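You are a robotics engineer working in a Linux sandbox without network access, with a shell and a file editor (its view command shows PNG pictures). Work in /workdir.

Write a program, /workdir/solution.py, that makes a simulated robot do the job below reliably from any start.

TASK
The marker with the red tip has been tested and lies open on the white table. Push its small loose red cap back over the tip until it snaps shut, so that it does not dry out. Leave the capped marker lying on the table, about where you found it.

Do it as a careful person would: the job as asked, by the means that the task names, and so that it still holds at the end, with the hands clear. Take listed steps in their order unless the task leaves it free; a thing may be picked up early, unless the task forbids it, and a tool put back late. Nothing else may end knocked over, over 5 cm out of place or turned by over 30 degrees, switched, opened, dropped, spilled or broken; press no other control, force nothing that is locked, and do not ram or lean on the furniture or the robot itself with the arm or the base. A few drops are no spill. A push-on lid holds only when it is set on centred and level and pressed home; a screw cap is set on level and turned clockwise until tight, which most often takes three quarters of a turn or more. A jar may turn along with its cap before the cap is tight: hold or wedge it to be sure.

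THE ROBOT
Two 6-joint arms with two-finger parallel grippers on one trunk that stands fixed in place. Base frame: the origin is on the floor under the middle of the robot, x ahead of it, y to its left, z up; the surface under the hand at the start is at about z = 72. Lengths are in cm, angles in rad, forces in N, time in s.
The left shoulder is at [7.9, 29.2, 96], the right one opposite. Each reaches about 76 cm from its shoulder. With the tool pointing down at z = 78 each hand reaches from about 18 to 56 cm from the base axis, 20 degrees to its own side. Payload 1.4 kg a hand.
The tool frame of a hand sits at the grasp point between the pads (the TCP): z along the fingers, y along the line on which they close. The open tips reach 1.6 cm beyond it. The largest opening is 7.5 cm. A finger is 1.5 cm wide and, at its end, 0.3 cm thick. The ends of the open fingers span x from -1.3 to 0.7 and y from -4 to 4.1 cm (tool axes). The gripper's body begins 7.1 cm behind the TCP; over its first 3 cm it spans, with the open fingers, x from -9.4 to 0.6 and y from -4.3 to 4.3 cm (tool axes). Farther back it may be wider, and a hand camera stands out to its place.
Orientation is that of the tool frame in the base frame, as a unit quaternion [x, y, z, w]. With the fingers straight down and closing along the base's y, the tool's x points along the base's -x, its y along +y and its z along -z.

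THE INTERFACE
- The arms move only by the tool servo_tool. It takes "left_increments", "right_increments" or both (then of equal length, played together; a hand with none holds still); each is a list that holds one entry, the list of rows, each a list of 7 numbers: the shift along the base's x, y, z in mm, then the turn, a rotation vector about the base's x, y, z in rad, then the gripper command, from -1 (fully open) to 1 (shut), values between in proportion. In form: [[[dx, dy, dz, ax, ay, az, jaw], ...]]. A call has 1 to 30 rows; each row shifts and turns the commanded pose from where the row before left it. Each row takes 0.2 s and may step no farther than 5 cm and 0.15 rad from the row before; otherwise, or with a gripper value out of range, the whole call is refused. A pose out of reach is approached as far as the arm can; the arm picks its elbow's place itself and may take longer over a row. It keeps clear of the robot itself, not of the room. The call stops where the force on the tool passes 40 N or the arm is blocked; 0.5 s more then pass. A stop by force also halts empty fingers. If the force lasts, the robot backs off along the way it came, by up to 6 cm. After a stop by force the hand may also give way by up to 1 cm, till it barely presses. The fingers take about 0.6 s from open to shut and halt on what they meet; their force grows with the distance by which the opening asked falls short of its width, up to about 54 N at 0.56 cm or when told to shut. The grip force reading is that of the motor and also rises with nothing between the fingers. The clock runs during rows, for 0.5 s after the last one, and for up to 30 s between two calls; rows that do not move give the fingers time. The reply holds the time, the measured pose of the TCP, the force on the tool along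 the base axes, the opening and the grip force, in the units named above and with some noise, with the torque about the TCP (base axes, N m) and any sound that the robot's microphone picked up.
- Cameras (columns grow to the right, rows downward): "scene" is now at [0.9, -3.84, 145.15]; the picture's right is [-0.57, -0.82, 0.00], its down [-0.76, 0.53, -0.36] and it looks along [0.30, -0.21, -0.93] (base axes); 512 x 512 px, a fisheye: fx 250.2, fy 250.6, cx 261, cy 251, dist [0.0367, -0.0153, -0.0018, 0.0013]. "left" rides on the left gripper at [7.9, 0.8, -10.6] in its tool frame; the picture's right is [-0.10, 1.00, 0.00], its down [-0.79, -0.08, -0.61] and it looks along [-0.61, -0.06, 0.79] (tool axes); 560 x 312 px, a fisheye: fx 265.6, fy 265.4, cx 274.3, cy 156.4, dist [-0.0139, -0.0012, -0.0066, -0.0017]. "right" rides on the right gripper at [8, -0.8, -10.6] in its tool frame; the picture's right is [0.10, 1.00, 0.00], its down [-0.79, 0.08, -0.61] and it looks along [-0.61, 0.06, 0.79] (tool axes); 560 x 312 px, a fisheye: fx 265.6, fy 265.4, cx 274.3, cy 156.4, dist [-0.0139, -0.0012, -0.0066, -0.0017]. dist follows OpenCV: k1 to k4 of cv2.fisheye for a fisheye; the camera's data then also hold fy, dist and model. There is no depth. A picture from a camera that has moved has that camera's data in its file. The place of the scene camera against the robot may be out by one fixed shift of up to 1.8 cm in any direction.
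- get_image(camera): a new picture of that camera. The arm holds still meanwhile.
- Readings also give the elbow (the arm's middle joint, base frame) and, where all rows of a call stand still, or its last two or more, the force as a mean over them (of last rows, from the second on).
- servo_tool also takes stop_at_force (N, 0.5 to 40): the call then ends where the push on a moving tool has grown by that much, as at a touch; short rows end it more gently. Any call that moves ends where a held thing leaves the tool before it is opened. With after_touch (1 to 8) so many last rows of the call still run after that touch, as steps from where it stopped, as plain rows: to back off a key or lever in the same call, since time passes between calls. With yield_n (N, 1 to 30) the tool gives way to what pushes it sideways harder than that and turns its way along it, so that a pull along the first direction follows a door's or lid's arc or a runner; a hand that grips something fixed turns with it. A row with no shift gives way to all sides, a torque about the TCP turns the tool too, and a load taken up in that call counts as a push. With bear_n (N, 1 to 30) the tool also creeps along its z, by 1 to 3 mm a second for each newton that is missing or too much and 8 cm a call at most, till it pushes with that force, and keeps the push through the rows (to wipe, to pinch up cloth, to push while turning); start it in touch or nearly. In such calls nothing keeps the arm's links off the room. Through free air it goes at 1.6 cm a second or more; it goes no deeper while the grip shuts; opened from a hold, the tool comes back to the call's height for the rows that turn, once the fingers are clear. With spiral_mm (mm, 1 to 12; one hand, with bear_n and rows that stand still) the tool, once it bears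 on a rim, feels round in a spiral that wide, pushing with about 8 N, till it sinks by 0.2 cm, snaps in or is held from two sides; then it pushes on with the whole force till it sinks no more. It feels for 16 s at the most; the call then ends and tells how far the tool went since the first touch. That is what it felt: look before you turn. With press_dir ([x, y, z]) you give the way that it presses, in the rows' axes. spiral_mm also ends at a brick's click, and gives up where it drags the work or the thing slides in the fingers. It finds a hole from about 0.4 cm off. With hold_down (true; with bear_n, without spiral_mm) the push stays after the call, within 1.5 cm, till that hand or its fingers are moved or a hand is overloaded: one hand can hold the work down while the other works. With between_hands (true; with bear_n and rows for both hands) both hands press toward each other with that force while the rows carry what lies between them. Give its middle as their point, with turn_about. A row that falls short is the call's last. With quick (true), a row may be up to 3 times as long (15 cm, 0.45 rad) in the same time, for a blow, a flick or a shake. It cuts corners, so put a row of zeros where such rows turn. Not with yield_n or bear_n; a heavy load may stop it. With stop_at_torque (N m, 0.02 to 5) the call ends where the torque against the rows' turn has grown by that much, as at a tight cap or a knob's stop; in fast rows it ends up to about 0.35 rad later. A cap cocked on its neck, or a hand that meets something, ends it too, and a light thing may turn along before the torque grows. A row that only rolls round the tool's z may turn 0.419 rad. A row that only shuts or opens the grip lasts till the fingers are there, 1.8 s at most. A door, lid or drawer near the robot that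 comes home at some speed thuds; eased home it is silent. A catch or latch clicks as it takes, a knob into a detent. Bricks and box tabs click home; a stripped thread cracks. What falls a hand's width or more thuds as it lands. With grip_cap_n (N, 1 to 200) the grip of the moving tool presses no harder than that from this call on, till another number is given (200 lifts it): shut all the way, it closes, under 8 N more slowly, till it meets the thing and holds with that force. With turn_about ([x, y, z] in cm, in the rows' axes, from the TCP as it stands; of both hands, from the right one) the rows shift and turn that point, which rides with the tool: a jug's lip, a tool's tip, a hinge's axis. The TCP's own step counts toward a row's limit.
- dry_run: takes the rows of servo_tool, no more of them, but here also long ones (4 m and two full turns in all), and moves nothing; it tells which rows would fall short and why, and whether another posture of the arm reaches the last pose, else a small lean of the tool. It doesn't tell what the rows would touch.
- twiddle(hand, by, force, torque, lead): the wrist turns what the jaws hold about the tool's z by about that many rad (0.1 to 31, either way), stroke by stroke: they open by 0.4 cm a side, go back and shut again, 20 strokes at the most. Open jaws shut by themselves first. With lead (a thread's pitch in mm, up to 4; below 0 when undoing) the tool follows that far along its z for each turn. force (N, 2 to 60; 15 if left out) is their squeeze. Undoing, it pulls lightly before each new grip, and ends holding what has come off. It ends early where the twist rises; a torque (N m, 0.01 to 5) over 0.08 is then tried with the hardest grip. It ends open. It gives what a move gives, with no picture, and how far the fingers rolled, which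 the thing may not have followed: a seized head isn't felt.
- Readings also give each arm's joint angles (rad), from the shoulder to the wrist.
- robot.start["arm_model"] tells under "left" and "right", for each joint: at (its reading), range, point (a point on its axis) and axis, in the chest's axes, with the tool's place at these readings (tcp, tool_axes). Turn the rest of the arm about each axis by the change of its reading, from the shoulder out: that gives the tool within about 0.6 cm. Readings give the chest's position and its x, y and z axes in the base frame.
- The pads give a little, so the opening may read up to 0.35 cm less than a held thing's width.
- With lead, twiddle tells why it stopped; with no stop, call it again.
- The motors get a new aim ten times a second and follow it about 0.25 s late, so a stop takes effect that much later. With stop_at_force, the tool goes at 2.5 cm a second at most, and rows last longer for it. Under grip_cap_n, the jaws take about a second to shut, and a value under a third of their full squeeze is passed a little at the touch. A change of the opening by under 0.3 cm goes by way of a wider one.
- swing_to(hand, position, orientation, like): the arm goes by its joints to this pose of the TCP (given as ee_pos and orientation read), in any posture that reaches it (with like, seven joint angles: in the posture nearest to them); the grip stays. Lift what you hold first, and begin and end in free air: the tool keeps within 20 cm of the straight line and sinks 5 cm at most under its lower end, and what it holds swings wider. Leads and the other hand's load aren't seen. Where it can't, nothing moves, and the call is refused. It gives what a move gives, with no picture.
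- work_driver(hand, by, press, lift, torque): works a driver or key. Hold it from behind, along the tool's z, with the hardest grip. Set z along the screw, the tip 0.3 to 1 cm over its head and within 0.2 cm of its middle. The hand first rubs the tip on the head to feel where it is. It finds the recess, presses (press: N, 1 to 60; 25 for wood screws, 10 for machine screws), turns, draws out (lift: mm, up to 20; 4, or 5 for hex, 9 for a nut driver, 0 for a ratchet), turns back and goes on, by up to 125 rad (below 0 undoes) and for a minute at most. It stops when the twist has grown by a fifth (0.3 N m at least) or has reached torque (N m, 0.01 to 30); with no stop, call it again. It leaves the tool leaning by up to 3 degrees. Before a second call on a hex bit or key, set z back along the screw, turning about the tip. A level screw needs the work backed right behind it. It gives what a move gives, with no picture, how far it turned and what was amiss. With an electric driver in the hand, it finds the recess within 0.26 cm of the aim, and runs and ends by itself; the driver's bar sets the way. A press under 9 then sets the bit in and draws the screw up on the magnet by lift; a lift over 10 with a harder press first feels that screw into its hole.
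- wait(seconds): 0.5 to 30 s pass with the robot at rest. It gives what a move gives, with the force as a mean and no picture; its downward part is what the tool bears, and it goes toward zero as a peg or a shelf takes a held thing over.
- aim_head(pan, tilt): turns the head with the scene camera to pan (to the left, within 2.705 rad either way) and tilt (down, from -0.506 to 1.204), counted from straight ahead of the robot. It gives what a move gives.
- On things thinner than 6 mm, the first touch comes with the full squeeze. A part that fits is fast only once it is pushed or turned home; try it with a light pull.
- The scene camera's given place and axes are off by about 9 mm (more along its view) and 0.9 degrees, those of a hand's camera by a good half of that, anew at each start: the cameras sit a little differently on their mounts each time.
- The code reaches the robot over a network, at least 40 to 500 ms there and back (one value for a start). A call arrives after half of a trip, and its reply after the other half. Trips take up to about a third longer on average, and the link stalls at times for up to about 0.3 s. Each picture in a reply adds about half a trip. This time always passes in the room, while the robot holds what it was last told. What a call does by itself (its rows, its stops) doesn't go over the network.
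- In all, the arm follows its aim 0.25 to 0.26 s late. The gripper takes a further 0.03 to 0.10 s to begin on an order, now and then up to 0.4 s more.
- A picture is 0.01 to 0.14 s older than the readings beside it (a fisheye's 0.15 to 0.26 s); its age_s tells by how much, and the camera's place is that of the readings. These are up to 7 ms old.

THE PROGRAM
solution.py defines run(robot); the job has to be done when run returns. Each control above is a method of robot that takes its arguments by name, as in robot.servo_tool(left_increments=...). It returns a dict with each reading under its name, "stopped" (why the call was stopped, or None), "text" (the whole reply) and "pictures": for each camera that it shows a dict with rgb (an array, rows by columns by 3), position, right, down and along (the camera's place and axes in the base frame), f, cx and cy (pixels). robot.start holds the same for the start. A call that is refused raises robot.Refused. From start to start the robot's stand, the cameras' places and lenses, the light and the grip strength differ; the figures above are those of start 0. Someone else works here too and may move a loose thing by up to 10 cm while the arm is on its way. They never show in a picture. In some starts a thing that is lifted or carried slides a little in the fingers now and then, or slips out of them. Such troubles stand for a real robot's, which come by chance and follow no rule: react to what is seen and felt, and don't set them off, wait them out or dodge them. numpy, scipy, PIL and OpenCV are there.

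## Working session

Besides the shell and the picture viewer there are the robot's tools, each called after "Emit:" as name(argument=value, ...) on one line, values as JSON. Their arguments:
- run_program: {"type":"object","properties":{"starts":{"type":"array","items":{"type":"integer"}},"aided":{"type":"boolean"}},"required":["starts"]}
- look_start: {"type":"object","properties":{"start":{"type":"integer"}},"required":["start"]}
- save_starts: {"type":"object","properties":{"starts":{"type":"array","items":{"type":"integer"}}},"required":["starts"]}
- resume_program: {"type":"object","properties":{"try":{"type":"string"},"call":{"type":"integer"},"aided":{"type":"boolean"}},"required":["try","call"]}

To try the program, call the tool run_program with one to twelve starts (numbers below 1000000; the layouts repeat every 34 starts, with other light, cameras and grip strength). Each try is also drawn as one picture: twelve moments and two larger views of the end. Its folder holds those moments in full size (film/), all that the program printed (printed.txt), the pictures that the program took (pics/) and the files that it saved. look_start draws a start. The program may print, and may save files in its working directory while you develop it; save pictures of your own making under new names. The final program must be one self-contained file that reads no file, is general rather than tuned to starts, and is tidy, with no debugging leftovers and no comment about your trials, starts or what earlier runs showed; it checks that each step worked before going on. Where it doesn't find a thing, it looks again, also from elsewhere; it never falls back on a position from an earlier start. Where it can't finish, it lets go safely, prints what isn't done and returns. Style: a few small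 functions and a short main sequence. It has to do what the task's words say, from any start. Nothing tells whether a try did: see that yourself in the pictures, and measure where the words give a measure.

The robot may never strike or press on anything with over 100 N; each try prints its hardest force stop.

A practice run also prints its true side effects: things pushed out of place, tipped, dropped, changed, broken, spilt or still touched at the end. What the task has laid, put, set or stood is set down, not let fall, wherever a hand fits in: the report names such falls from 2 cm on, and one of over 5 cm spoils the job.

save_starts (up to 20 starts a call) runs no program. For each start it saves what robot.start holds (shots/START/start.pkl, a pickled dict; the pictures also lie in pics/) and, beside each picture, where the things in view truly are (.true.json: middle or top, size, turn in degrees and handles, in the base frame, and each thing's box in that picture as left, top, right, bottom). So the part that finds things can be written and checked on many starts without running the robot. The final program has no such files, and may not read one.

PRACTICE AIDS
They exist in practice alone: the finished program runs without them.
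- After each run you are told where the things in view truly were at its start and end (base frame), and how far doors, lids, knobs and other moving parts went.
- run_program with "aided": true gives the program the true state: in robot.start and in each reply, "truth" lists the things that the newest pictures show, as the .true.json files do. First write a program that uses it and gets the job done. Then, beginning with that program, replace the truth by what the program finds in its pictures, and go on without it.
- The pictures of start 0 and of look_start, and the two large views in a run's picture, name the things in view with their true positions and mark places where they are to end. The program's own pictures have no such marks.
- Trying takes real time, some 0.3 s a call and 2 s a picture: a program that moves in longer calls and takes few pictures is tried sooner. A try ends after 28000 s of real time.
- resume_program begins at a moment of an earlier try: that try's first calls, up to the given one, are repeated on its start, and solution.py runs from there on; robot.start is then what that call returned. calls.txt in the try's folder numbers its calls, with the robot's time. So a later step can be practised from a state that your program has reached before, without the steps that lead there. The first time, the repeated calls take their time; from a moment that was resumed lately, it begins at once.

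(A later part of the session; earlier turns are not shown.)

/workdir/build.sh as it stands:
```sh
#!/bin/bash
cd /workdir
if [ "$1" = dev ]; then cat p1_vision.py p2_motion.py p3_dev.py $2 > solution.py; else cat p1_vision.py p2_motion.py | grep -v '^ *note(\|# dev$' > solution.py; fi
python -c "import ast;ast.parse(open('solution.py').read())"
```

Emit:
run_program(starts=[0,1,2,3,4,5], aided=true)

```text
start 0: the program ran to its end; ended at 151 s after 115 calls; force stops 0; side effects: none; picture: runs/044_start0/film.png
truly, at the start (base frame, cm): marker middle [31.4, -10.0, 72.8], turned -90.0 degrees; refill pot cap middle [40.5, -27.5, 77.2], turned -2.0 degrees; ruler middle [38.8, 24.0, 72.1], turned -88.0 degrees; marker cap middle [38.0, 4.0, 73.7], turned -90.0 degrees; ink refill pot middle [40.5, -27.5, 74.8], turned -2.0 degrees; refill pot cap middle [41.0, -35.5, 77.2], turned -16.0 degrees; ink refill pot middle [41.0, -35.5, 74.8], turned -16.0 degrees; refill pot cap middle [40.0, -43.5, 77.2], turned -32.0 degrees; ink refill pot middle [40.0, -43.5, 74.8], turned -32.0 degrees; paper strip middle [63.1, 22.6, 72.4], its own corners [[48.2, 27.2, 72.0], [48.3, 17.9, 73.8], [78.0, 18.2, 73.3], [77.9, 27.6, 72.0]], 100% lying open; marker cap middle [37.8, 51.8, 73.2], turned 178.0 degrees; marker cap middle [44.1, 51.8, 73.2], turned 2.0 degrees
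truly, at the end (base frame, cm): marker middle [31.2, -10.0, 72.8], turned -89.0 degrees; marker cap middle [25.7, -10.1, 72.9], turned 90.0 degrees; ruler middle [38.8, 24.0, 72.1], turned -88.0 degrees; refill pot cap middle [40.5, -27.5, 77.2], turned -2.0 degrees; ink refill pot middle [40.5, -27.5, 74.8], turned -2.0 degrees; refill pot cap middle [41.0, -35.5, 77.2], turned -16.0 degrees; ink refill pot middle [41.0, -35.5, 74.8], turned -16.0 degrees; refill pot cap middle [40.0, -43.5, 77.2], turned -32.0 degrees; ink refill pot middle [40.0, -43.5, 74.8], turned -32.0 degrees; paper strip middle [63.1, 22.6, 72.4], its own corners [[48.2, 27.2, 72.0], [48.3, 17.9, 73.8], [78.0, 18.2, 73.3], [77.9, 27.6, 72.0]], 100% lying open; marker cap middle [37.8, 51.8, 73.2], turned 178.0 degrees; marker cap middle [44.1, 51.8, 73.2], turned 2.0 degrees; marker middle [40.8, 56.7, 73.1], turned -2.0 degrees
The marker is capped and lies where it was found.

start 1: the program ran to its end; ended at 142 s after 118 calls; force stops 0; side effects: none; picture: runs/044_start1/film.png
truly, at the start (base frame, cm): marker middle [36.4, -10.0, 72.8], turned -90.0 degrees; refill pot cap middle [45.5, -27.5, 77.2], turned -2.0 degrees; ink refill pot middle [45.5, -27.5, 74.8], turned -2.0 degrees; refill pot cap middle [46.0, -35.5, 77.2], turned -16.0 degrees; ink refill pot middle [46.0, -35.5, 74.8], turned -16.0 degrees; marker cap middle [43.0, 4.0, 73.7], turned -90.0 degrees; refill pot cap middle [45.0, -43.5, 77.2], turned -32.0 degrees; ink refill pot middle [45.0, -43.5, 74.8], turned -32.0 degrees; ruler middle [43.8, 24.0, 72.1], turned -88.0 degrees
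truly, at the end (base frame, cm): marker middle [36.2, -10.2, 72.8], turned -91.0 degrees; marker cap middle [30.7, -10.1, 72.9], turned 88.0 degrees; refill pot cap middle [45.5, -27.5, 77.2], turned -2.0 degrees; ink refill pot middle [45.5, -27.5, 74.8], turned -2.0 degrees; ruler middle [43.8, 24.0, 72.1], turned -88.0 degrees; refill pot cap middle [46.0, -35.5, 77.2], turned -16.0 degrees; ink refill pot middle [46.0, -35.5, 74.8], turned -16.0 degrees; refill pot cap middle [45.0, -43.5, 77.2], turned -32.0 degrees; ink refill pot middle [45.0, -43.5, 74.8], turned -32.0 degrees; paper strip middle [68.1, 22.6, 72.4], its own corners [[53.2, 27.2, 72.0], [53.3, 17.9, 73.8], [83.0, 18.2, 73.3], [82.9, 27.6, 72.0]], 100% lying open; marker cap middle [42.8, 51.8, 73.2], turned 178.0 degrees; marker cap middle [49.1, 51.8, 73.2], turned 2.0 degrees; marker middle [45.8, 56.7, 73.1], turned -2.0 degrees
The marker is capped and lies where it was found.

start 2: the program ran to its end; ended at 162 s after 119 calls; force stops 0; side effects: none; picture: runs/044_start2/film.png
truly, at the start (base frame, cm): marker middle [36.4, -15.0, 72.8], turned -90.0 degrees; refill pot cap middle [45.5, -32.5, 77.2], turned -2.0 degrees; ink refill pot middle [45.5, -32.5, 74.8], turned -2.0 degrees; refill pot cap middle [46.0, -40.5, 77.2], turned -16.0 degrees; marker cap middle [43.0, -1.0, 73.7], turned -90.0 degrees; ink refill pot middle [46.0, -40.5, 74.8], turned -16.0 degrees; refill pot cap middle [45.0, -48.5, 77.2], turned -32.0 degrees; ruler middle [43.8, 19.0, 72.1], turned -88.0 degrees; ink refill pot middle [45.0, -48.5, 74.8], turned -32.0 degrees
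truly, at the end (base frame, cm): marker middle [36.6, -15.3, 72.8], turned -91.0 degrees; marker cap middle [31.0, -15.2, 72.9], turned 88.0 degrees; refill pot cap middle [45.5, -32.5, 77.2], turned -2.0 degrees; ink refill pot middle [45.5, -32.5, 74.8], turned -2.0 degrees; ruler middle [43.8, 19.0, 72.1], turned -88.0 degrees; refill pot cap middle [46.0, -40.5, 77.2], turned -16.0 degrees; ink refill pot middle [46.0, -40.5, 74.8], turned -16.0 degrees; refill pot cap middle [45.0, -48.5, 77.2], turned -32.0 degrees; ink refill pot middle [45.0, -48.5, 74.8], turned -32.0 degrees; marker cap middle [42.8, 46.8, 73.2], turned 178.0 degrees; marker cap middle [49.1, 46.8, 73.2], turned 2.0 degrees; paper strip middle [68.1, 17.6, 72.4], its own corners [[53.2, 22.2, 72.0], [53.3, 12.9, 73.8], [83.0, 13.2, 73.3], [82.9, 22.6, 72.0]], 100% lying open; marker middle [45.8, 51.7, 73.1], turned -2.0 degrees; marker middle [42.8, 52.3, 73.1], turned 178.0 degrees; tray of untested markers middle [47.5, 52.0, 72.7], turned -90.0 degrees; marker middle [49.1, 52.3, 73.1], turned 2.0 degrees
The marker is capped and lies where it was found.

start 3: the program ran to its end; ended at 143 s after 118 calls; force stops 0; side effects: none; picture: runs/044_start3/film.png
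truly, at the start (base frame, cm): marker middle [41.4, -10.0, 72.8], turned -90.0 degrees; refill pot cap middle [50.5, -27.5, 77.2], turned -2.0 degrees; ink refill pot middle [50.5, -27.5, 74.8], turned -2.0 degrees; refill pot cap middle [51.0, -35.5, 77.2], turned -16.0 degrees; ink refill pot middle [51.0, -35.5, 74.8], turned -16.0 degrees; refill pot cap middle [50.0, -43.5, 77.2], turned -32.0 degrees; marker cap middle [48.0, 4.0, 73.7], turned -90.0 degrees; ink refill pot middle [50.0, -43.5, 74.8], turned -32.0 degrees; ruler middle [48.8, 24.0, 72.1], turned -88.0 degrees
truly, at the end (base frame, cm): marker middle [41.6, -9.7, 72.8], turned -91.0 degrees; marker cap middle [36.1, -9.5, 72.9], turned 88.0 degrees; refill pot cap middle [50.5, -27.5, 77.2], turned -2.0 degrees; ink refill pot middle [50.5, -27.5, 74.8], turned -2.0 degrees; ruler middle [48.8, 24.0, 72.1], turned -88.0 degrees; refill pot cap middle [51.0, -35.5, 77.2], turned -16.0 degrees; ink refill pot middle [51.0, -35.5, 74.8], turned -16.0 degrees; refill pot cap middle [50.0, -43.5, 77.2], turned -32.0 degrees; ink refill pot middle [50.0, -43.5, 74.8], turned -32.0 degrees; marker cap middle [47.8, 51.8, 73.2], turned 178.0 degrees; paper strip middle [73.1, 22.6, 72.4], its own corners [[58.2, 27.2, 72.0], [58.3, 17.9, 73.8], [88.0, 18.2, 73.3], [87.9, 27.6, 72.0]], 100% lying open; marker cap middle [54.1, 51.8, 73.2], turned 2.0 degrees
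The marker is capped and lies where it was found.

start 4: the program ran to its end; ended at 138 s after 116 calls; force stops 0; side effects: none; picture: runs/044_start4/film.png
truly, at the start (base frame, cm): marker middle [31.4, -10.0, 72.8], turned -90.0 degrees; marker cap middle [38.0, 4.0, 73.7], turned -90.0 degrees; ruler middle [38.8, 24.0, 72.1], turned -88.0 degrees; refill pot cap middle [40.5, -27.5, 77.2], turned -2.0 degrees; ink refill pot middle [40.5, -27.5, 74.8], turned -2.0 degrees; refill pot cap middle [41.0, -35.5, 77.2], turned -16.0 degrees; paper strip middle [63.1, 22.6, 72.4], its own corners [[48.2, 27.2, 72.0], [48.3, 17.9, 73.8], [78.0, 18.2, 73.3], [77.9, 27.6, 72.0]], 100% lying open; ink refill pot middle [41.0, -35.5, 74.8], turned -16.0 degrees; refill pot cap middle [40.0, -43.5, 77.2], turned -32.0 degrees; ink refill pot middle [40.0, -43.5, 74.8], turned -32.0 degrees; marker cap middle [37.8, 51.8, 73.2], turned 178.0 degrees; marker cap middle [44.1, 51.8, 73.2], turned 2.0 degrees
truly, at the end (base frame, cm): marker middle [31.3, -10.0, 72.8], turned -91.0 degrees; marker cap middle [25.7, -9.9, 72.9], turned 89.0 degrees; ruler middle [38.8, 24.0, 72.1], turned -88.0 degrees; refill pot cap middle [40.5, -27.5, 77.2], turned -2.0 degrees; ink refill pot middle [40.5, -27.5, 74.8], turned -2.0 degrees; refill pot cap middle [41.0, -35.5, 77.2], turned -16.0 degrees; ink refill pot middle [41.0, -35.5, 74.8], turned -16.0 degrees; refill pot cap middle [40.0, -43.5, 77.2], turned -32.0 degrees; ink refill pot middle [40.0, -43.5, 74.8], turned -32.0 degrees; paper strip middle [63.1, 22.6, 72.4], its own corners [[48.2, 27.2, 72.0], [48.3, 17.9, 73.8], [78.0, 18.2, 73.3], [77.9, 27.6, 72.0]], 100% lying open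; marker cap middle [37.8, 51.8, 73.2], turned 178.0 degrees; marker cap middle [44.1, 51.8, 73.2], turned 2.0 degrees; marker middle [40.8, 56.7, 73.1], turned -2.0 degrees
The marker is capped and lies where it was found.

start 5: the program ran to its end; ended at 126 s after 116 calls; force stops 0; side effects: none; picture: runs/044_start5/film.png
truly, at the start (base frame, cm): marker middle [36.4, -10.0, 72.8], turned -90.0 degrees; refill pot cap middle [45.5, -27.5, 77.2], turned -2.0 degrees; ink refill pot middle [45.5, -27.5, 74.8], turned -2.0 degrees; marker cap middle [43.0, 4.0, 73.7], turned -90.0 degrees; refill pot cap middle [46.0, -35.5, 77.2], turned -16.0 degrees; ruler middle [43.8, 24.0, 72.1], turned -88.0 degrees; ink refill pot middle [46.0, -35.5, 74.8], turned -16.0 degrees; refill pot cap middle [45.0, -43.5, 77.2], turned -32.0 degrees; ink refill pot middle [45.0, -43.5, 74.8], turned -32.0 degrees; paper strip middle [68.1, 22.6, 72.4], its own corners [[53.2, 27.2, 72.0], [53.3, 17.9, 73.8], [83.0, 18.2, 73.3], [82.9, 27.6, 72.0]], 100% lying open
truly, at the end (base frame, cm): marker middle [36.7, -9.5, 72.8], turned -90.0 degrees; marker cap middle [31.1, -9.5, 72.9], turned 89.0 degrees; refill pot cap middle [45.5, -27.5, 77.2], turned -2.0 degrees; ink refill pot middle [45.5, -27.5, 74.8], turned -2.0 degrees; ruler middle [43.8, 24.0, 72.1], turned -88.0 degrees; refill pot cap middle [46.0, -35.5, 77.2], turned -16.0 degrees; ink refill pot middle [46.0, -35.5, 74.8], turned -16.0 degrees; refill pot cap middle [45.0, -43.5, 77.2], turned -32.0 degrees; ink refill pot middle [45.0, -43.5, 74.8], turned -32.0 degrees; paper strip middle [68.1, 22.6, 72.4], its own corners [[53.2, 27.2, 72.0], [53.3, 17.9, 73.8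], [83.0, 18.2, 73.3], [82.9, 27.6, 72.0]], 100% lying open; marker cap middle [42.8, 51.8, 73.2], turned 178.0 degrees; marker cap middle [49.1, 51.8, 73.2], turned 2.0 degrees
The marker is capped and lies where it was found.
```

```bash
cd /workdir; R=$(ls runs | tail -1 | cut -c1-3); for s in 0 1 2 3 4 5; do echo == $s; grep -h "pic right put_cap_on/slide_on" runs/${R}_start$s/notes.txt | tail -1 | cut -c1-140;  grep -h "pushed\|rock.*snapped=1\|out of reach" runs/${R}_start$s/notes.txt | cut -c1-190; done
```

```text
== 0
82   pic right put_cap_on/slide_on t=94.2 m[39.7, -9.5, 76.8] 54 c[38.9, -4.8, 80.0] 65 
94 pushed over=3.11 snapped=0.0 offset=[-2.45  0.09 -0.06]
104 rock pitch=0.0 yaw=-4.0 snapped=1.0 offset=[-2.48  0.2  -0.09]
== 1
93   pic right put_cap_on/slide_on t=97.1 m[39.5, -9.8, 78.3] 69 c[37.8, -4.6, 80.4] 65 
105 pushed over=3.14 snapped=0.0 offset=[-2.64  0.07  0.37]
107 rock pitch=9.0 yaw=0.0 snapped=1.0 offset=[-2.62  0.16  0.49]
== 2
89   pic right put_cap_on/slide_on t=108.1 m[39.3, -9.4, 78.5] 71 c[37.7, -4.1, 80.5] 64 
100 pushed over=3.01 snapped=0.0 offset=[-2.55  0.04  0.49]
108 rock pitch=9.0 yaw=-4.0 snapped=1.0 offset=[-2.65  0.07  0.65]
== 3
94   pic right put_cap_on/slide_on t=99.0 m[39.6, -10.3, 78.2] 73 c[38.5, -4.8, 80.0] 66 
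106 pushed over=3.22 snapped=0.0 offset=[-2.63  0.11  0.46]
108 rock pitch=9.0 yaw=0.0 snapped=1.0 offset=[-2.66  0.19  0.6 ]
== 4
91   pic right put_cap_on/slide_on t=94.1 m[39.7, -10.3, 77.8] 70 c[38.7, -4.8, 79.9] 65 
103 pushed over=3.15 snapped=0.0 offset=[-2.66  0.09  0.51]
105 rock pitch=9.0 yaw=0.0 snapped=1.0 offset=[-2.6   0.13  0.62]
== 5
92   pic right put_cap_on/slide_on t=85.0 m[39.6, -10.0, 77.4] 70 c[38.2, -4.8, 79.5] 65 
103 pushed over=3.08 snapped=0.0 offset=[-2.65 -0.    0.5 ]
105 rock pitch=9.0 yaw=0.0 snapped=1.0 offset=[-2.67  0.04  0.71]
```

```bash
cd /workdir; ./build.sh; grep -n "note(\|# dev\|pickle\|truth\|open(" solution.py; awk 'length>110' solution.py; cp solution.py clean_v5.py; diff clean_v4.py clean_v5.py
```

```text
44a45,46
> WRIST_GIVE = 4.5  # degrees by which weight and push tip the held marker down
> ROCKING = [(pitch, yaw) for yaw in (0, -4, 4) for pitch in (5, 9, 5, 0, -5, 0)]  # degrees
532c534
<     rotation = turn(ACROSS, -2) @ aligning(nib.axis, LINE, -ACROSS)
---
>     rotation = turn(ACROSS, -WRIST_GIVE) @ aligning(nib.axis, LINE, -ACROSS)
646c648
<     for step in range(1, 17):
---
>     for pitch, yaw in ROCKING:
649c651
<         goal = 0.01 * step * (turn(LINE, 60 * step) @ ACROSS)
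---
>         goal = np.radians(pitch * ACROSS + yaw * NORMAL)
671a674,675
>     """Let go of the cap and draw back, undoing any lean that the rocking has left."""
>     spin = np.cross(LINE, bot.in_hand("left").axis)
674c678
<     bot.shift("left", 7 * LINE, pace=1)
---
>     bot.shift("left", 7 * LINE, spin, pace=1)
```

Emit:
run_program(starts=[70500,70501,70502,70503,170504,270505,370506,470507,570508,670509,770510,870511])

```text
start 70500: the program ran to its end; ended at 111 s after 95 calls; force stops 0; side effects: none; picture: runs/045_start70500/film.png
truly, at the start (base frame, cm): marker middle [36.4, -15.0, 72.8], turned -90.0 degrees; refill pot cap middle [45.5, -32.5, 77.2], turned -2.0 degrees; ink refill pot middle [45.5, -32.5, 74.8], turned -2.0 degrees; refill pot cap middle [46.0, -40.5, 77.2], turned -16.0 degrees; ink refill pot middle [46.0, -40.5, 74.8], turned -16.0 degrees; refill pot cap middle [45.0, -48.5, 77.2], turned -32.0 degrees; ink refill pot middle [45.0, -48.5, 74.8], turned -32.0 degrees; marker cap middle [43.0, -1.0, 73.7], turned -90.0 degrees; ruler middle [43.8, 19.0, 72.1], turned -88.0 degrees
truly, at the end (base frame, cm): marker middle [36.4, -15.6, 72.8], turned -91.0 degrees; marker cap middle [30.9, -15.6, 72.9], turned 88.0 degrees; refill pot cap middle [45.5, -32.5, 77.2], turned -2.0 degrees; ruler middle [43.8, 19.0, 72.1], turned -88.0 degrees; ink refill pot middle [45.5, -32.5, 74.8], turned -2.0 degrees; refill pot cap middle [46.0, -40.5, 77.2], turned -16.0 degrees; ink refill pot middle [46.0, -40.5, 74.8], turned -16.0 degrees; refill pot cap middle [45.0, -48.5, 77.2], turned -32.0 degrees; ink refill pot middle [45.0, -48.5, 74.8], turned -32.0 degrees; marker cap middle [42.8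, 46.8, 73.2], turned 178.0 degrees; marker cap middle [49.1, 46.8, 73.2], turned 2.0 degrees; paper strip middle [68.1, 17.6, 72.4], its own corners [[53.2, 22.2, 72.0], [53.3, 12.9, 73.8], [83.0, 13.2, 73.3], [82.9, 22.6, 72.0]], 100% lying open; marker middle [45.8, 51.7, 73.1], turned -2.0 degrees; marker middle [42.8, 52.3, 73.1], turned 178.0 degrees; tray of untested markers middle [47.5, 52.0, 72.7], turned -90.0 degrees; marker middle [49.1, 52.3, 73.1], turned 2.0 degrees
The marker is capped and lies where it was found.

start 70501: the program ran to its end; ended at 118 s after 108 calls; force stops 0; side effects: none; picture: runs/045_start70501/film.png
truly, at the start (base frame, cm): marker middle [41.4, -10.0, 72.8], turned -90.0 degrees; marker cap middle [48.0, 4.0, 73.7], turned -90.0 degrees; ruler middle [48.8, 24.0, 72.1], turned -88.0 degrees; refill pot cap middle [50.5, -27.5, 77.2], turned -2.0 degrees; ink refill pot middle [50.5, -27.5, 74.8], turned -2.0 degrees; refill pot cap middle [51.0, -35.5, 77.2], turned -16.0 degrees; ink refill pot middle [51.0, -35.5, 74.8], turned -16.0 degrees; paper strip middle [73.1, 22.6, 72.4], its own corners [[58.2, 27.2, 72.0], [58.3, 17.9, 73.8], [88.0, 18.2, 73.3], [87.9, 27.6, 72.0]], 100% lying open; refill pot cap middle [50.0, -43.5, 77.2], turned -32.0 degrees; ink refill pot middle [50.0, -43.5, 74.8], turned -32.0 degrees
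truly, at the end (base frame, cm): marker middle [41.2, -10.2, 72.8], turned -90.0 degrees; marker cap middle [35.7, -10.2, 72.9], turned 90.0 degrees; refill pot cap middle [50.5, -27.5, 77.2], turned -2.0 degrees; ink refill pot middle [50.5, -27.5, 74.8], turned -2.0 degrees; ruler middle [48.8, 24.0, 72.1], turned -88.0 degrees; refill pot cap middle [51.0, -35.5, 77.2], turned -16.0 degrees; ink refill pot middle [51.0, -35.5, 74.8], turned -16.0 degrees; refill pot cap middle [50.0, -43.5, 77.2], turned -32.0 degrees; ink refill pot middle [50.0, -43.5, 74.8], turned -32.0 degrees; paper strip middle [73.1, 22.6, 72.4], its own corners [[58.2, 27.2, 72.0], [58.3, 17.9, 73.8], [88.0, 18.2, 73.3], [87.9, 27.6, 72.0]], 100% lying open; marker cap middle [54.1, 51.8, 73.2], turned 2.0 degrees
The marker is capped and lies where it was found.

start 70502: the program ran to its end; ended at 117 s after 106 calls; force stops 0; side effects: none; picture: runs/045_start70502/film.png
truly, at the start (base frame, cm): marker middle [31.4, -10.0, 72.8], turned -90.0 degrees; marker cap middle [38.0, 4.0, 73.7], turned -90.0 degrees; ruler middle [38.8, 24.0, 72.1], turned -88.0 degrees; refill pot cap middle [40.5, -27.5, 77.2], turned -2.0 degrees; ink refill pot middle [40.5, -27.5, 74.8], turned -2.0 degrees; refill pot cap middle [41.0, -35.5, 77.2], turned -16.0 degrees; ink refill pot middle [41.0, -35.5, 74.8], turned -16.0 degrees; paper strip middle [63.1, 22.6, 72.4], its own corners [[48.2, 27.2, 72.0], [48.3, 17.9, 73.8], [78.0, 18.2, 73.3], [77.9, 27.6, 72.0]], 100% lying open; refill pot cap middle [40.0, -43.5, 77.2], turned -32.0 degrees; ink refill pot middle [40.0, -43.5, 74.8], turned -32.0 degrees; marker cap middle [37.8, 51.8, 73.2], turned 178.0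 degrees; marker cap middle [44.1, 51.8, 73.2], turned 2.0 degrees
truly, at the end (base frame, cm): marker middle [31.2, -9.6, 72.8], turned -89.0 degrees; marker cap middle [25.7, -9.6, 72.9], turned 90.0 degrees; ruler middle [38.8, 24.0, 72.1], turned -88.0 degrees; refill pot cap middle [40.5, -27.5, 77.2], turned -2.0 degrees; ink refill pot middle [40.5, -27.5, 74.8], turned -2.0 degrees; refill pot cap middle [41.0, -35.5, 77.2], turned -16.0 degrees; ink refill pot middle [41.0, -35.5, 74.8], turned -16.0 degrees; refill pot cap middle [40.0, -43.5, 77.2], turned -32.0 degrees; paper strip middle [63.1, 22.6, 72.4], its own corners [[48.2, 27.2, 72.0], [48.3, 17.9, 73.8], [78.0, 18.2, 73.3], [77.9, 27.6, 72.0]], 100% lying open; ink refill pot middle [40.0, -43.5, 74.8], turned -32.0 degrees; marker cap middle [37.8, 51.8, 73.2], turned 178.0 degrees; marker cap middle [44.1, 51.8, 73.2], turned 2.0 degrees; marker middle [40.8, 56.7, 73.1], turned -2.0 degrees
The marker is capped and lies where it was found.

start 70503: the program ran to its end; ended at 121 s after 118 calls; force stops 0; side effects: none; picture: runs/045_start70503/film.png
truly, at the start (base frame, cm): marker middle [36.4, -10.0, 72.8], turned -90.0 degrees; marker cap middle [43.0, 4.0, 73.7], turned -90.0 degrees; ruler middle [43.8, 24.0, 72.1], turned -88.0 degrees; refill pot cap middle [45.5, -27.5, 77.2], turned -2.0 degrees; ink refill pot middle [45.5, -27.5, 74.8], turned -2.0 degrees; refill pot cap middle [46.0, -35.5, 77.2], turned -16.0 degrees; ink refill pot middle [46.0, -35.5, 74.8], turned -16.0 degrees; refill pot cap middle [45.0, -43.5, 77.2], turned -32.0 degrees; ink refill pot middle [45.0, -43.5, 74.8], turned -32.0 degrees; paper strip middle [68.1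, 22.6, 72.4], its own corners [[53.2, 27.2, 72.0], [53.3, 17.9, 73.8], [83.0, 18.2, 73.3], [82.9, 27.6, 72.0]], 100% lying open
truly, at the end (base frame, cm): marker middle [36.3, -10.6, 72.8], turned -90.0 degrees; marker cap middle [30.7, -10.6, 72.9], turned 89.0 degrees; refill pot cap middle [45.5, -27.5, 77.2], turned -2.0 degrees; ink refill pot middle [45.5, -27.5, 74.8], turned -2.0 degrees; ruler middle [43.8, 24.0, 72.1], turned -88.0 degrees; refill pot cap middle [46.0, -35.5, 77.2], turned -16.0 degrees; ink refill pot middle [46.0, -35.5, 74.8], turned -16.0 degrees; refill pot cap middle [45.0, -43.5, 77.2], turned -32.0 degrees; ink refill pot middle [45.0, -43.5, 74.8], turned -32.0 degrees; paper strip middle [68.1, 22.6, 72.4], its own corners [[53.2, 27.2, 72.0], [53.3, 17.9, 73.8], [83.0, 18.2, 73.3], [82.9, 27.6, 72.0]], 100% lying open; marker cap middle [42.8, 51.8, 73.2], turned 178.0 degrees; marker cap middle [49.1, 51.8, 73.2], turned 2.0 degrees; marker middle [45.8, 56.7, 73.1], turned -2.0 degrees
The marker is capped and lies where it was found.

start 170504: the program ran to its end; ended at 110 s after 97 calls; force stops 0; side effects: none; picture: runs/045_start170504/film.png
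truly, at the start (base frame, cm): marker middle [36.4, -10.0, 72.8], turned -90.0 degrees; marker cap middle [43.0, 4.0, 73.7], turned -90.0 degrees; ruler middle [43.8, 24.0, 72.1], turned -88.0 degrees; refill pot cap middle [45.5, -27.5, 77.2], turned -2.0 degrees; ink refill pot middle [45.5, -27.5, 74.8], turned -2.0 degrees; refill pot cap middle [46.0, -35.5, 77.2], turned -16.0 degrees; ink refill pot middle [46.0, -35.5, 74.8], turned -16.0 degrees; refill pot cap middle [45.0, -43.5, 77.2], turned -32.0 degrees; ink refill pot middle [45.0, -43.5, 74.8], turned -32.0 degrees; paper strip middle [68.1, 22.6, 72.4], its own corners [[53.2, 27.2, 72.0], [53.3, 17.9, 73.8], [83.0, 18.2, 73.3], [82.9, 27.6, 72.0]], 100% lying open
truly, at the end (base frame, cm): marker middle [36.2, -10.3, 72.8], turned -91.0 degrees; marker cap middle [30.7, -10.2, 72.9], turned 89.0 degrees; refill pot cap middle [45.5, -27.5, 77.2], turned -2.0 degrees; ink refill pot middle [45.5, -27.5, 74.8], turned -2.0 degrees; ruler middle [43.8, 24.0, 72.1], turned -88.0 degrees; refill pot cap middle [46.0, -35.5, 77.2], turned -16.0 degrees; ink refill pot middle [46.0, -35.5, 74.8], turned -16.0 degrees; refill pot cap middle [45.0, -43.5, 77.2], turned -32.0 degrees; ink refill pot middle [45.0, -43.5, 74.8], turned -32.0 degrees; paper strip middle [68.1, 22.6, 72.4], its own corners [[53.2, 27.2, 72.0], [53.3, 17.9, 73.8], [83.0, 18.2, 73.3], [82.9, 27.6, 72.0]], 100% lying open; marker cap middle [49.1, 51.8, 73.2], turned 2.0 degrees; marker middle [45.8, 56.7, 73.1], turned -2.0 degrees
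The marker is capped and lies where it was found.

start 270505: the program ran to its end; ended at 118 s after 109 calls; force stops 0; side effects: none; picture: runs/045_start270505/film.png
truly, at the start (base frame, cm): marker middle [36.4, -10.0, 72.8], turned -90.0 degrees; refill pot cap middle [45.5, -27.5, 77.2], turned -2.0 degrees; ink refill pot middle [45.5, -27.5, 74.8], turned -2.0 degrees; refill pot cap middle [46.0, -35.5, 77.2], turned -16.0 degrees; ink refill pot middle [46.0, -35.5, 74.8], turned -16.0 degrees; refill pot cap middle [45.0, -43.5, 77.2], turned -32.0 degrees; marker cap middle [43.0, 4.0, 73.7], turned -90.0 degrees; ink refill pot middle [45.0, -43.5, 74.8], turned -32.0 degrees; ruler middle [43.8, 24.0, 72.1], turned -88.0 degrees
truly, at the end (base frame, cm): marker middle [36.2, -10.1, 72.8], turned -90.0 degrees; marker cap middle [30.7, -10.1, 72.9], turned 90.0 degrees; refill pot cap middle [45.5, -27.5, 77.2], turned -2.0 degrees; ink refill pot middle [45.5, -27.5, 74.8], turned -2.0 degrees; ruler middle [43.8, 24.0, 72.1], turned -88.0 degrees; refill pot cap middle [46.0, -35.5, 77.2], turned -16.0 degrees; ink refill pot middle [46.0, -35.5, 74.8], turned -16.0 degrees; refill pot cap middle [45.0, -43.5, 77.2], turned -32.0 degrees; ink refill pot middle [45.0, -43.5, 74.8], turned -32.0 degrees; paper strip middle [68.1, 22.6, 72.4], its own corners [[53.2, 27.2, 72.0], [53.3, 17.9, 73.8], [83.0, 18.2, 73.3], [82.9, 27.6, 72.0]], 100% lying open; marker cap middle [42.8, 51.8, 73.2], turned 178.0 degrees; marker cap middle [49.1, 51.8, 73.2], turned 2.0 degrees
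The marker is capped and lies where it was found.

start 370506: the program ran to its end; ended at 138 s after 111 calls; force stops 0; side effects: none; picture: runs/045_start370506/film.png
truly, at the start (base frame, cm): marker middle [31.4, -10.0, 72.8], turned -90.0 degrees; marker cap middle [38.0, 4.0, 73.7], turned -90.0 degrees; refill pot cap middle [40.5, -27.5, 77.2], turned -2.0 degrees; ink refill pot middle [40.5, -27.5, 74.8], turned -2.0 degrees; ruler middle [38.8, 24.0, 72.1], turned -88.0 degrees; refill pot cap middle [41.0, -35.5, 77.2], turned -16.0 degrees; ink refill pot middle [41.0, -35.5, 74.8], turned -16.0 degrees; refill pot cap middle [40.0, -43.5, 77.2], turned -32.0 degrees; ink refill pot middle [40.0, -43.5, 74.8], turned -32.0 degrees; paper strip middle [63.1, 22.6, 72.4], its own corners [[48.2, 27.2, 72.0], [48.3, 17.9, 73.8], [78.0, 18.2, 73.3], [77.9, 27.6, 72.0]], 100% lying open
truly, at the end (base frame, cm): marker middle [31.4, -10.0, 72.8], turned -90.0 degrees; marker cap middle [25.9, -10.0, 72.9], turned 90.0 degrees; ruler middle [38.8, 24.0, 72.1], turned -88.0 degrees; refill pot cap middle [40.5, -27.5, 77.2], turned -2.0 degrees; ink refill pot middle [40.5, -27.5, 74.8], turned -2.0 degrees; refill pot cap middle [41.0, -35.5, 77.2], turned -16.0 degrees; ink refill pot middle [41.0, -35.5, 74.8], turned -16.0 degrees; refill pot cap middle [40.0, -43.5, 77.2], turned -32.0 degrees; ink refill pot middle [40.0, -43.5, 74.8], turned -32.0 degrees; paper strip middle [63.1, 22.6, 72.4], its own corners [[48.2, 27.2, 72.0], [48.3, 17.9, 73.8], [78.0, 18.2, 73.3], [77.9, 27.6, 72.0]], 100% lying open; marker cap middle [44.1, 51.8, 73.2], turned 2.0 degrees; marker middle [40.8, 56.7, 73.1], turned -2.0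 degrees
The marker is capped and lies where it was found.

start 470507: the program ran to its end; ended at 112 s after 97 calls; force stops 0; side effects: none; picture: runs/045_start470507/film.png
truly, at the start (base frame, cm): marker middle [41.4, -10.0, 72.8], turned -90.0 degrees; refill pot cap middle [50.5, -27.5, 77.2], turned -2.0 degrees; ink refill pot middle [50.5, -27.5, 74.8], turned -2.0 degrees; refill pot cap middle [51.0, -35.5, 77.2], turned -16.0 degrees; ink refill pot middle [51.0, -35.5, 74.8], turned -16.0 degrees; marker cap middle [48.0, 4.0, 73.7], turned -90.0 degrees; refill pot cap middle [50.0, -43.5, 77.2], turned -32.0 degrees; ruler middle [48.8, 24.0, 72.1], turned -88.0 degrees; ink refill pot middle [50.0, -43.5, 74.8], turned -32.0 degrees
truly, at the end (base frame, cm): marker middle [41.5, -9.9, 72.8], turned -91.0 degrees; marker cap middle [36.0, -9.8, 72.9], turned 89.0 degrees; refill pot cap middle [50.5, -27.5, 77.2], turned -2.0 degrees; ink refill pot middle [50.5, -27.5, 74.8], turned -2.0 degrees; ruler middle [48.8, 24.0, 72.1], turned -88.0 degrees; refill pot cap middle [51.0, -35.5, 77.2], turned -16.0 degrees; ink refill pot middle [51.0, -35.5, 74.8], turned -16.0 degrees; refill pot cap middle [50.0, -43.5, 77.2], turned -32.0 degrees; ink refill pot middle [50.0, -43.5, 74.8], turned -32.0 degrees; marker cap middle [47.8, 51.8, 73.2], turned 178.0 degrees; paper strip middle [73.1, 22.6, 72.4], its own corners [[58.2, 27.2, 72.0], [58.3, 17.9, 73.8], [88.0, 18.2, 73.3], [87.9, 27.6, 72.0]], 100% lying open; marker cap middle [54.1, 51.8, 73.2], turned 2.0 degrees
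The marker is capped and lies where it was found.

start 570508: the program ran to its end; ended at 116 s after 94 calls; force stops 0; side effects: none; picture: runs/045_start570508/film.png
truly, at the start (base frame, cm): marker middle [36.4, -15.0, 72.8], turned -90.0 degrees; refill pot cap middle [45.5, -32.5, 77.2], turned -2.0 degrees; marker cap middle [43.0, -1.0, 73.7], turned -90.0 degrees; ink refill pot middle [45.5, -32.5, 74.8], turned -2.0 degrees; ruler middle [43.8, 19.0, 72.1], turned -88.0 degrees; refill pot cap middle [46.0, -40.5, 77.2], turned -16.0 degrees; ink refill pot middle [46.0, -40.5, 74.8], turned -16.0 degrees; refill pot cap middle [45.0, -48.5, 77.2], turned -32.0 degrees; ink refill pot middle [45.0, -48.5, 74.8], turned -32.0 degrees; paper strip middle [68.1, 17.6, 72.4], its own corners [[53.2, 22.2, 72.0], [53.3, 12.9, 73.8], [83.0, 13.2, 73.3], [82.9, 22.6, 72.0]], 100% lying open
truly, at the end (base frame, cm): marker middle [36.4, -14.9, 72.8], turned -89.0 degrees; marker cap middle [30.9, -15.0, 72.9], turned 90.0 degrees; refill pot cap middle [45.5, -32.5, 77.2], turned -2.0 degrees; ruler middle [43.8, 19.0, 72.1], turned -88.0 degrees; ink refill pot middle [45.5, -32.5, 74.8], turned -2.0 degrees; refill pot cap middle [46.0, -40.5, 77.2], turned -16.0 degrees; ink refill pot middle [46.0, -40.5, 74.8], turned -16.0 degrees; refill pot cap middle [45.0, -48.5, 77.2], turned -32.0 degrees; ink refill pot middle [45.0, -48.5, 74.8], turned -32.0 degrees; marker cap middle [42.8, 46.8, 73.2], turned 178.0 degrees; marker cap middle [49.1, 46.8, 73.2], turned 2.0 degrees; paper strip middle [68.1, 17.6, 72.4], its own corners [[53.2, 22.2, 72.0], [53.3, 12.9, 73.8], [83.0, 13.2, 73.3], [82.9, 22.6, 72.0]], 100%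 lying open; marker middle [45.8, 51.7, 73.1], turned -2.0 degrees; marker middle [42.8, 52.3, 73.1], turned 178.0 degrees; tray of untested markers middle [47.5, 52.0, 72.7], turned -90.0 degrees; marker middle [49.1, 52.3, 73.1], turned 2.0 degrees
The marker is capped and lies where it was found.

start 670509: the program ran to its end; ended at 118 s after 112 calls; force stops 0; side effects: none; picture: runs/045_start670509/film.png
truly, at the start (base frame, cm): marker middle [36.4, -15.0, 72.8], turned -90.0 degrees; marker cap middle [43.0, -1.0, 73.7], turned -90.0 degrees; ruler middle [43.8, 19.0, 72.1], turned -88.0 degrees; refill pot cap middle [45.5, -32.5, 77.2], turned -2.0 degrees; ink refill pot middle [45.5, -32.5, 74.8], turned -2.0 degrees; refill pot cap middle [46.0, -40.5, 77.2], turned -16.0 degrees; ink refill pot middle [46.0, -40.5, 74.8], turned -16.0 degrees; refill pot cap middle [45.0, -48.5, 77.2], turned -32.0 degrees; paper strip middle [68.1, 17.6, 72.4], its own corners [[53.2, 22.2, 72.0], [53.3, 12.9, 73.8], [83.0, 13.2, 73.3], [82.9, 22.6, 72.0]], 100% lying open; ink refill pot middle [45.0, -48.5, 74.8], turned -32.0 degrees
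truly, at the end (base frame, cm): marker middle [36.5, -15.0, 72.8], turned -90.0 degrees; marker cap middle [31.0, -15.0, 72.9], turned 90.0 degrees; refill pot cap middle [45.5, -32.5, 77.2], turned -2.0 degrees; ink refill pot middle [45.5, -32.5, 74.8], turned -2.0 degrees; ruler middle [43.8, 19.0, 72.1], turned -88.0 degrees; refill pot cap middle [46.0, -40.5, 77.2], turned -16.0 degrees; ink refill pot middle [46.0, -40.5, 74.8], turned -16.0 degrees; refill pot cap middle [45.0, -48.5, 77.2], turned -32.0 degrees; ink refill pot middle [45.0, -48.5, 74.8], turned -32.0 degrees; marker cap middle [42.8, 46.8, 73.2], turned 178.0 degrees; marker cap middle [49.1, 46.8, 73.2], turned 2.0 degrees; paper strip middle [68.1, 17.6, 72.4], its own corners [[53.2, 22.2, 72.0], [53.3, 12.9, 73.8], [83.0, 13.2, 73.3], [82.9, 22.6, 72.0]], 100% lying open; marker middle [45.8, 51.7, 73.1], turned -2.0 degrees; marker middle [42.8, 52.3, 73.1], turned 178.0 degrees; tray of untested markers middle [47.5, 52.0, 72.7], turned -90.0 degrees; marker middle [49.1, 52.3, 73.1], turned 2.0 degrees
The marker is capped and lies where it was found.

start 770510: the program ran to its end; ended at 119 s after 108 calls; force stops 0; side effects: none; picture: runs/045_start770510/film.png
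truly, at the start (base frame, cm): marker middle [36.4, -15.0, 72.8], turned -90.0 degrees; refill pot cap middle [45.5, -32.5, 77.2], turned -2.0 degrees; marker cap middle [43.0, -1.0, 73.7], turned -90.0 degrees; ink refill pot middle [45.5, -32.5, 74.8], turned -2.0 degrees; refill pot cap middle [46.0, -40.5, 77.2], turned -16.0 degrees; ruler middle [43.8, 19.0, 72.1], turned -88.0 degrees; ink refill pot middle [46.0, -40.5, 74.8], turned -16.0 degrees; refill pot cap middle [45.0, -48.5, 77.2], turned -32.0 degrees; ink refill pot middle [45.0, -48.5, 74.8], turned -32.0 degrees
truly, at the end (base frame, cm): marker middle [36.1, -15.4, 72.8], turned -91.0 degrees; marker cap middle [30.6, -15.3, 72.9], turned 89.0 degrees; refill pot cap middle [45.5, -32.5, 77.2], turned -2.0 degrees; ink refill pot middle [45.5, -32.5, 74.8], turned -2.0 degrees; ruler middle [43.8, 19.0, 72.1], turned -88.0 degrees; refill pot cap middle [46.0, -40.5, 77.2], turned -16.0 degrees; ink refill pot middle [46.0, -40.5, 74.8], turned -16.0 degrees; refill pot cap middle [45.0, -48.5, 77.2], turned -32.0 degrees; ink refill pot middle [45.0, -48.5, 74.8], turned -32.0 degrees; marker cap middle [42.8, 46.8, 73.2], turned 178.0 degrees; marker cap middle [49.1, 46.8, 73.2], turned 2.0 degrees; paper strip middle [68.1, 17.6, 72.4], its own corners [[53.2, 22.2, 72.0], [53.3, 12.9, 73.8], [83.0, 13.2, 73.3], [82.9, 22.6, 72.0]], 100% lying open; marker middle [45.8, 51.7, 73.1], turned -2.0 degrees; marker middle [42.8, 52.3, 73.1], turned 178.0 degrees; tray of untested markers middle [47.5, 52.0, 72.7], turned -90.0 degrees; marker middle [49.1, 52.3, 73.1], turned 2.0 degrees
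The marker is capped and lies where it was found.

start 870511: the program ran to its end; ended at 117 s after 91 calls; force stops 0; side effects: none; picture: runs/045_start870511/film.png
truly, at the start (base frame, cm): marker middle [36.4, -10.0, 72.8], turned -90.0 degrees; refill pot cap middle [45.5, -27.5, 77.2], turned -2.0 degrees; ink refill pot middle [45.5, -27.5, 74.8], turned -2.0 degrees; refill pot cap middle [46.0, -35.5, 77.2], turned -16.0 degrees; marker cap middle [43.0, 4.0, 73.7], turned -90.0 degrees; ink refill pot middle [46.0, -35.5, 74.8], turned -16.0 degrees; ruler middle [43.8, 24.0, 72.1], turned -88.0 degrees; refill pot cap middle [45.0, -43.5, 77.2], turned -32.0 degrees; ink refill pot middle [45.0, -43.5, 74.8], turned -32.0 degrees
truly, at the end (base frame, cm): marker middle [36.3, -9.5, 72.8], turned -89.0 degrees; marker cap middle [30.7, -9.6, 72.9], turned 90.0 degrees; refill pot cap middle [45.5, -27.5, 77.2], turned -2.0 degrees; ink refill pot middle [45.5, -27.5, 74.8], turned -2.0 degrees; ruler middle [43.8, 24.0, 72.1], turned -88.0 degrees; refill pot cap middle [46.0, -35.5, 77.2], turned -16.0 degrees; ink refill pot middle [46.0, -35.5, 74.8], turned -16.0 degrees; refill pot cap middle [45.0, -43.5, 77.2], turned -32.0 degrees; ink refill pot middle [45.0, -43.5, 74.8], turned -32.0 degrees; paper strip middle [68.1, 22.6, 72.4], its own corners [[53.2, 27.2, 72.0], [53.3, 17.9, 73.8], [83.0, 18.2, 73.3], [82.9, 27.6, 72.0]], 100% lying open; marker cap middle [42.8, 51.8, 73.2], turned 178.0 degrees; marker cap middle [49.1, 51.8, 73.2], turned 2.0 degrees; marker middle [45.8, 56.7, 73.1], turned -2.0 degrees
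The marker is capped and lies where it was found.
```

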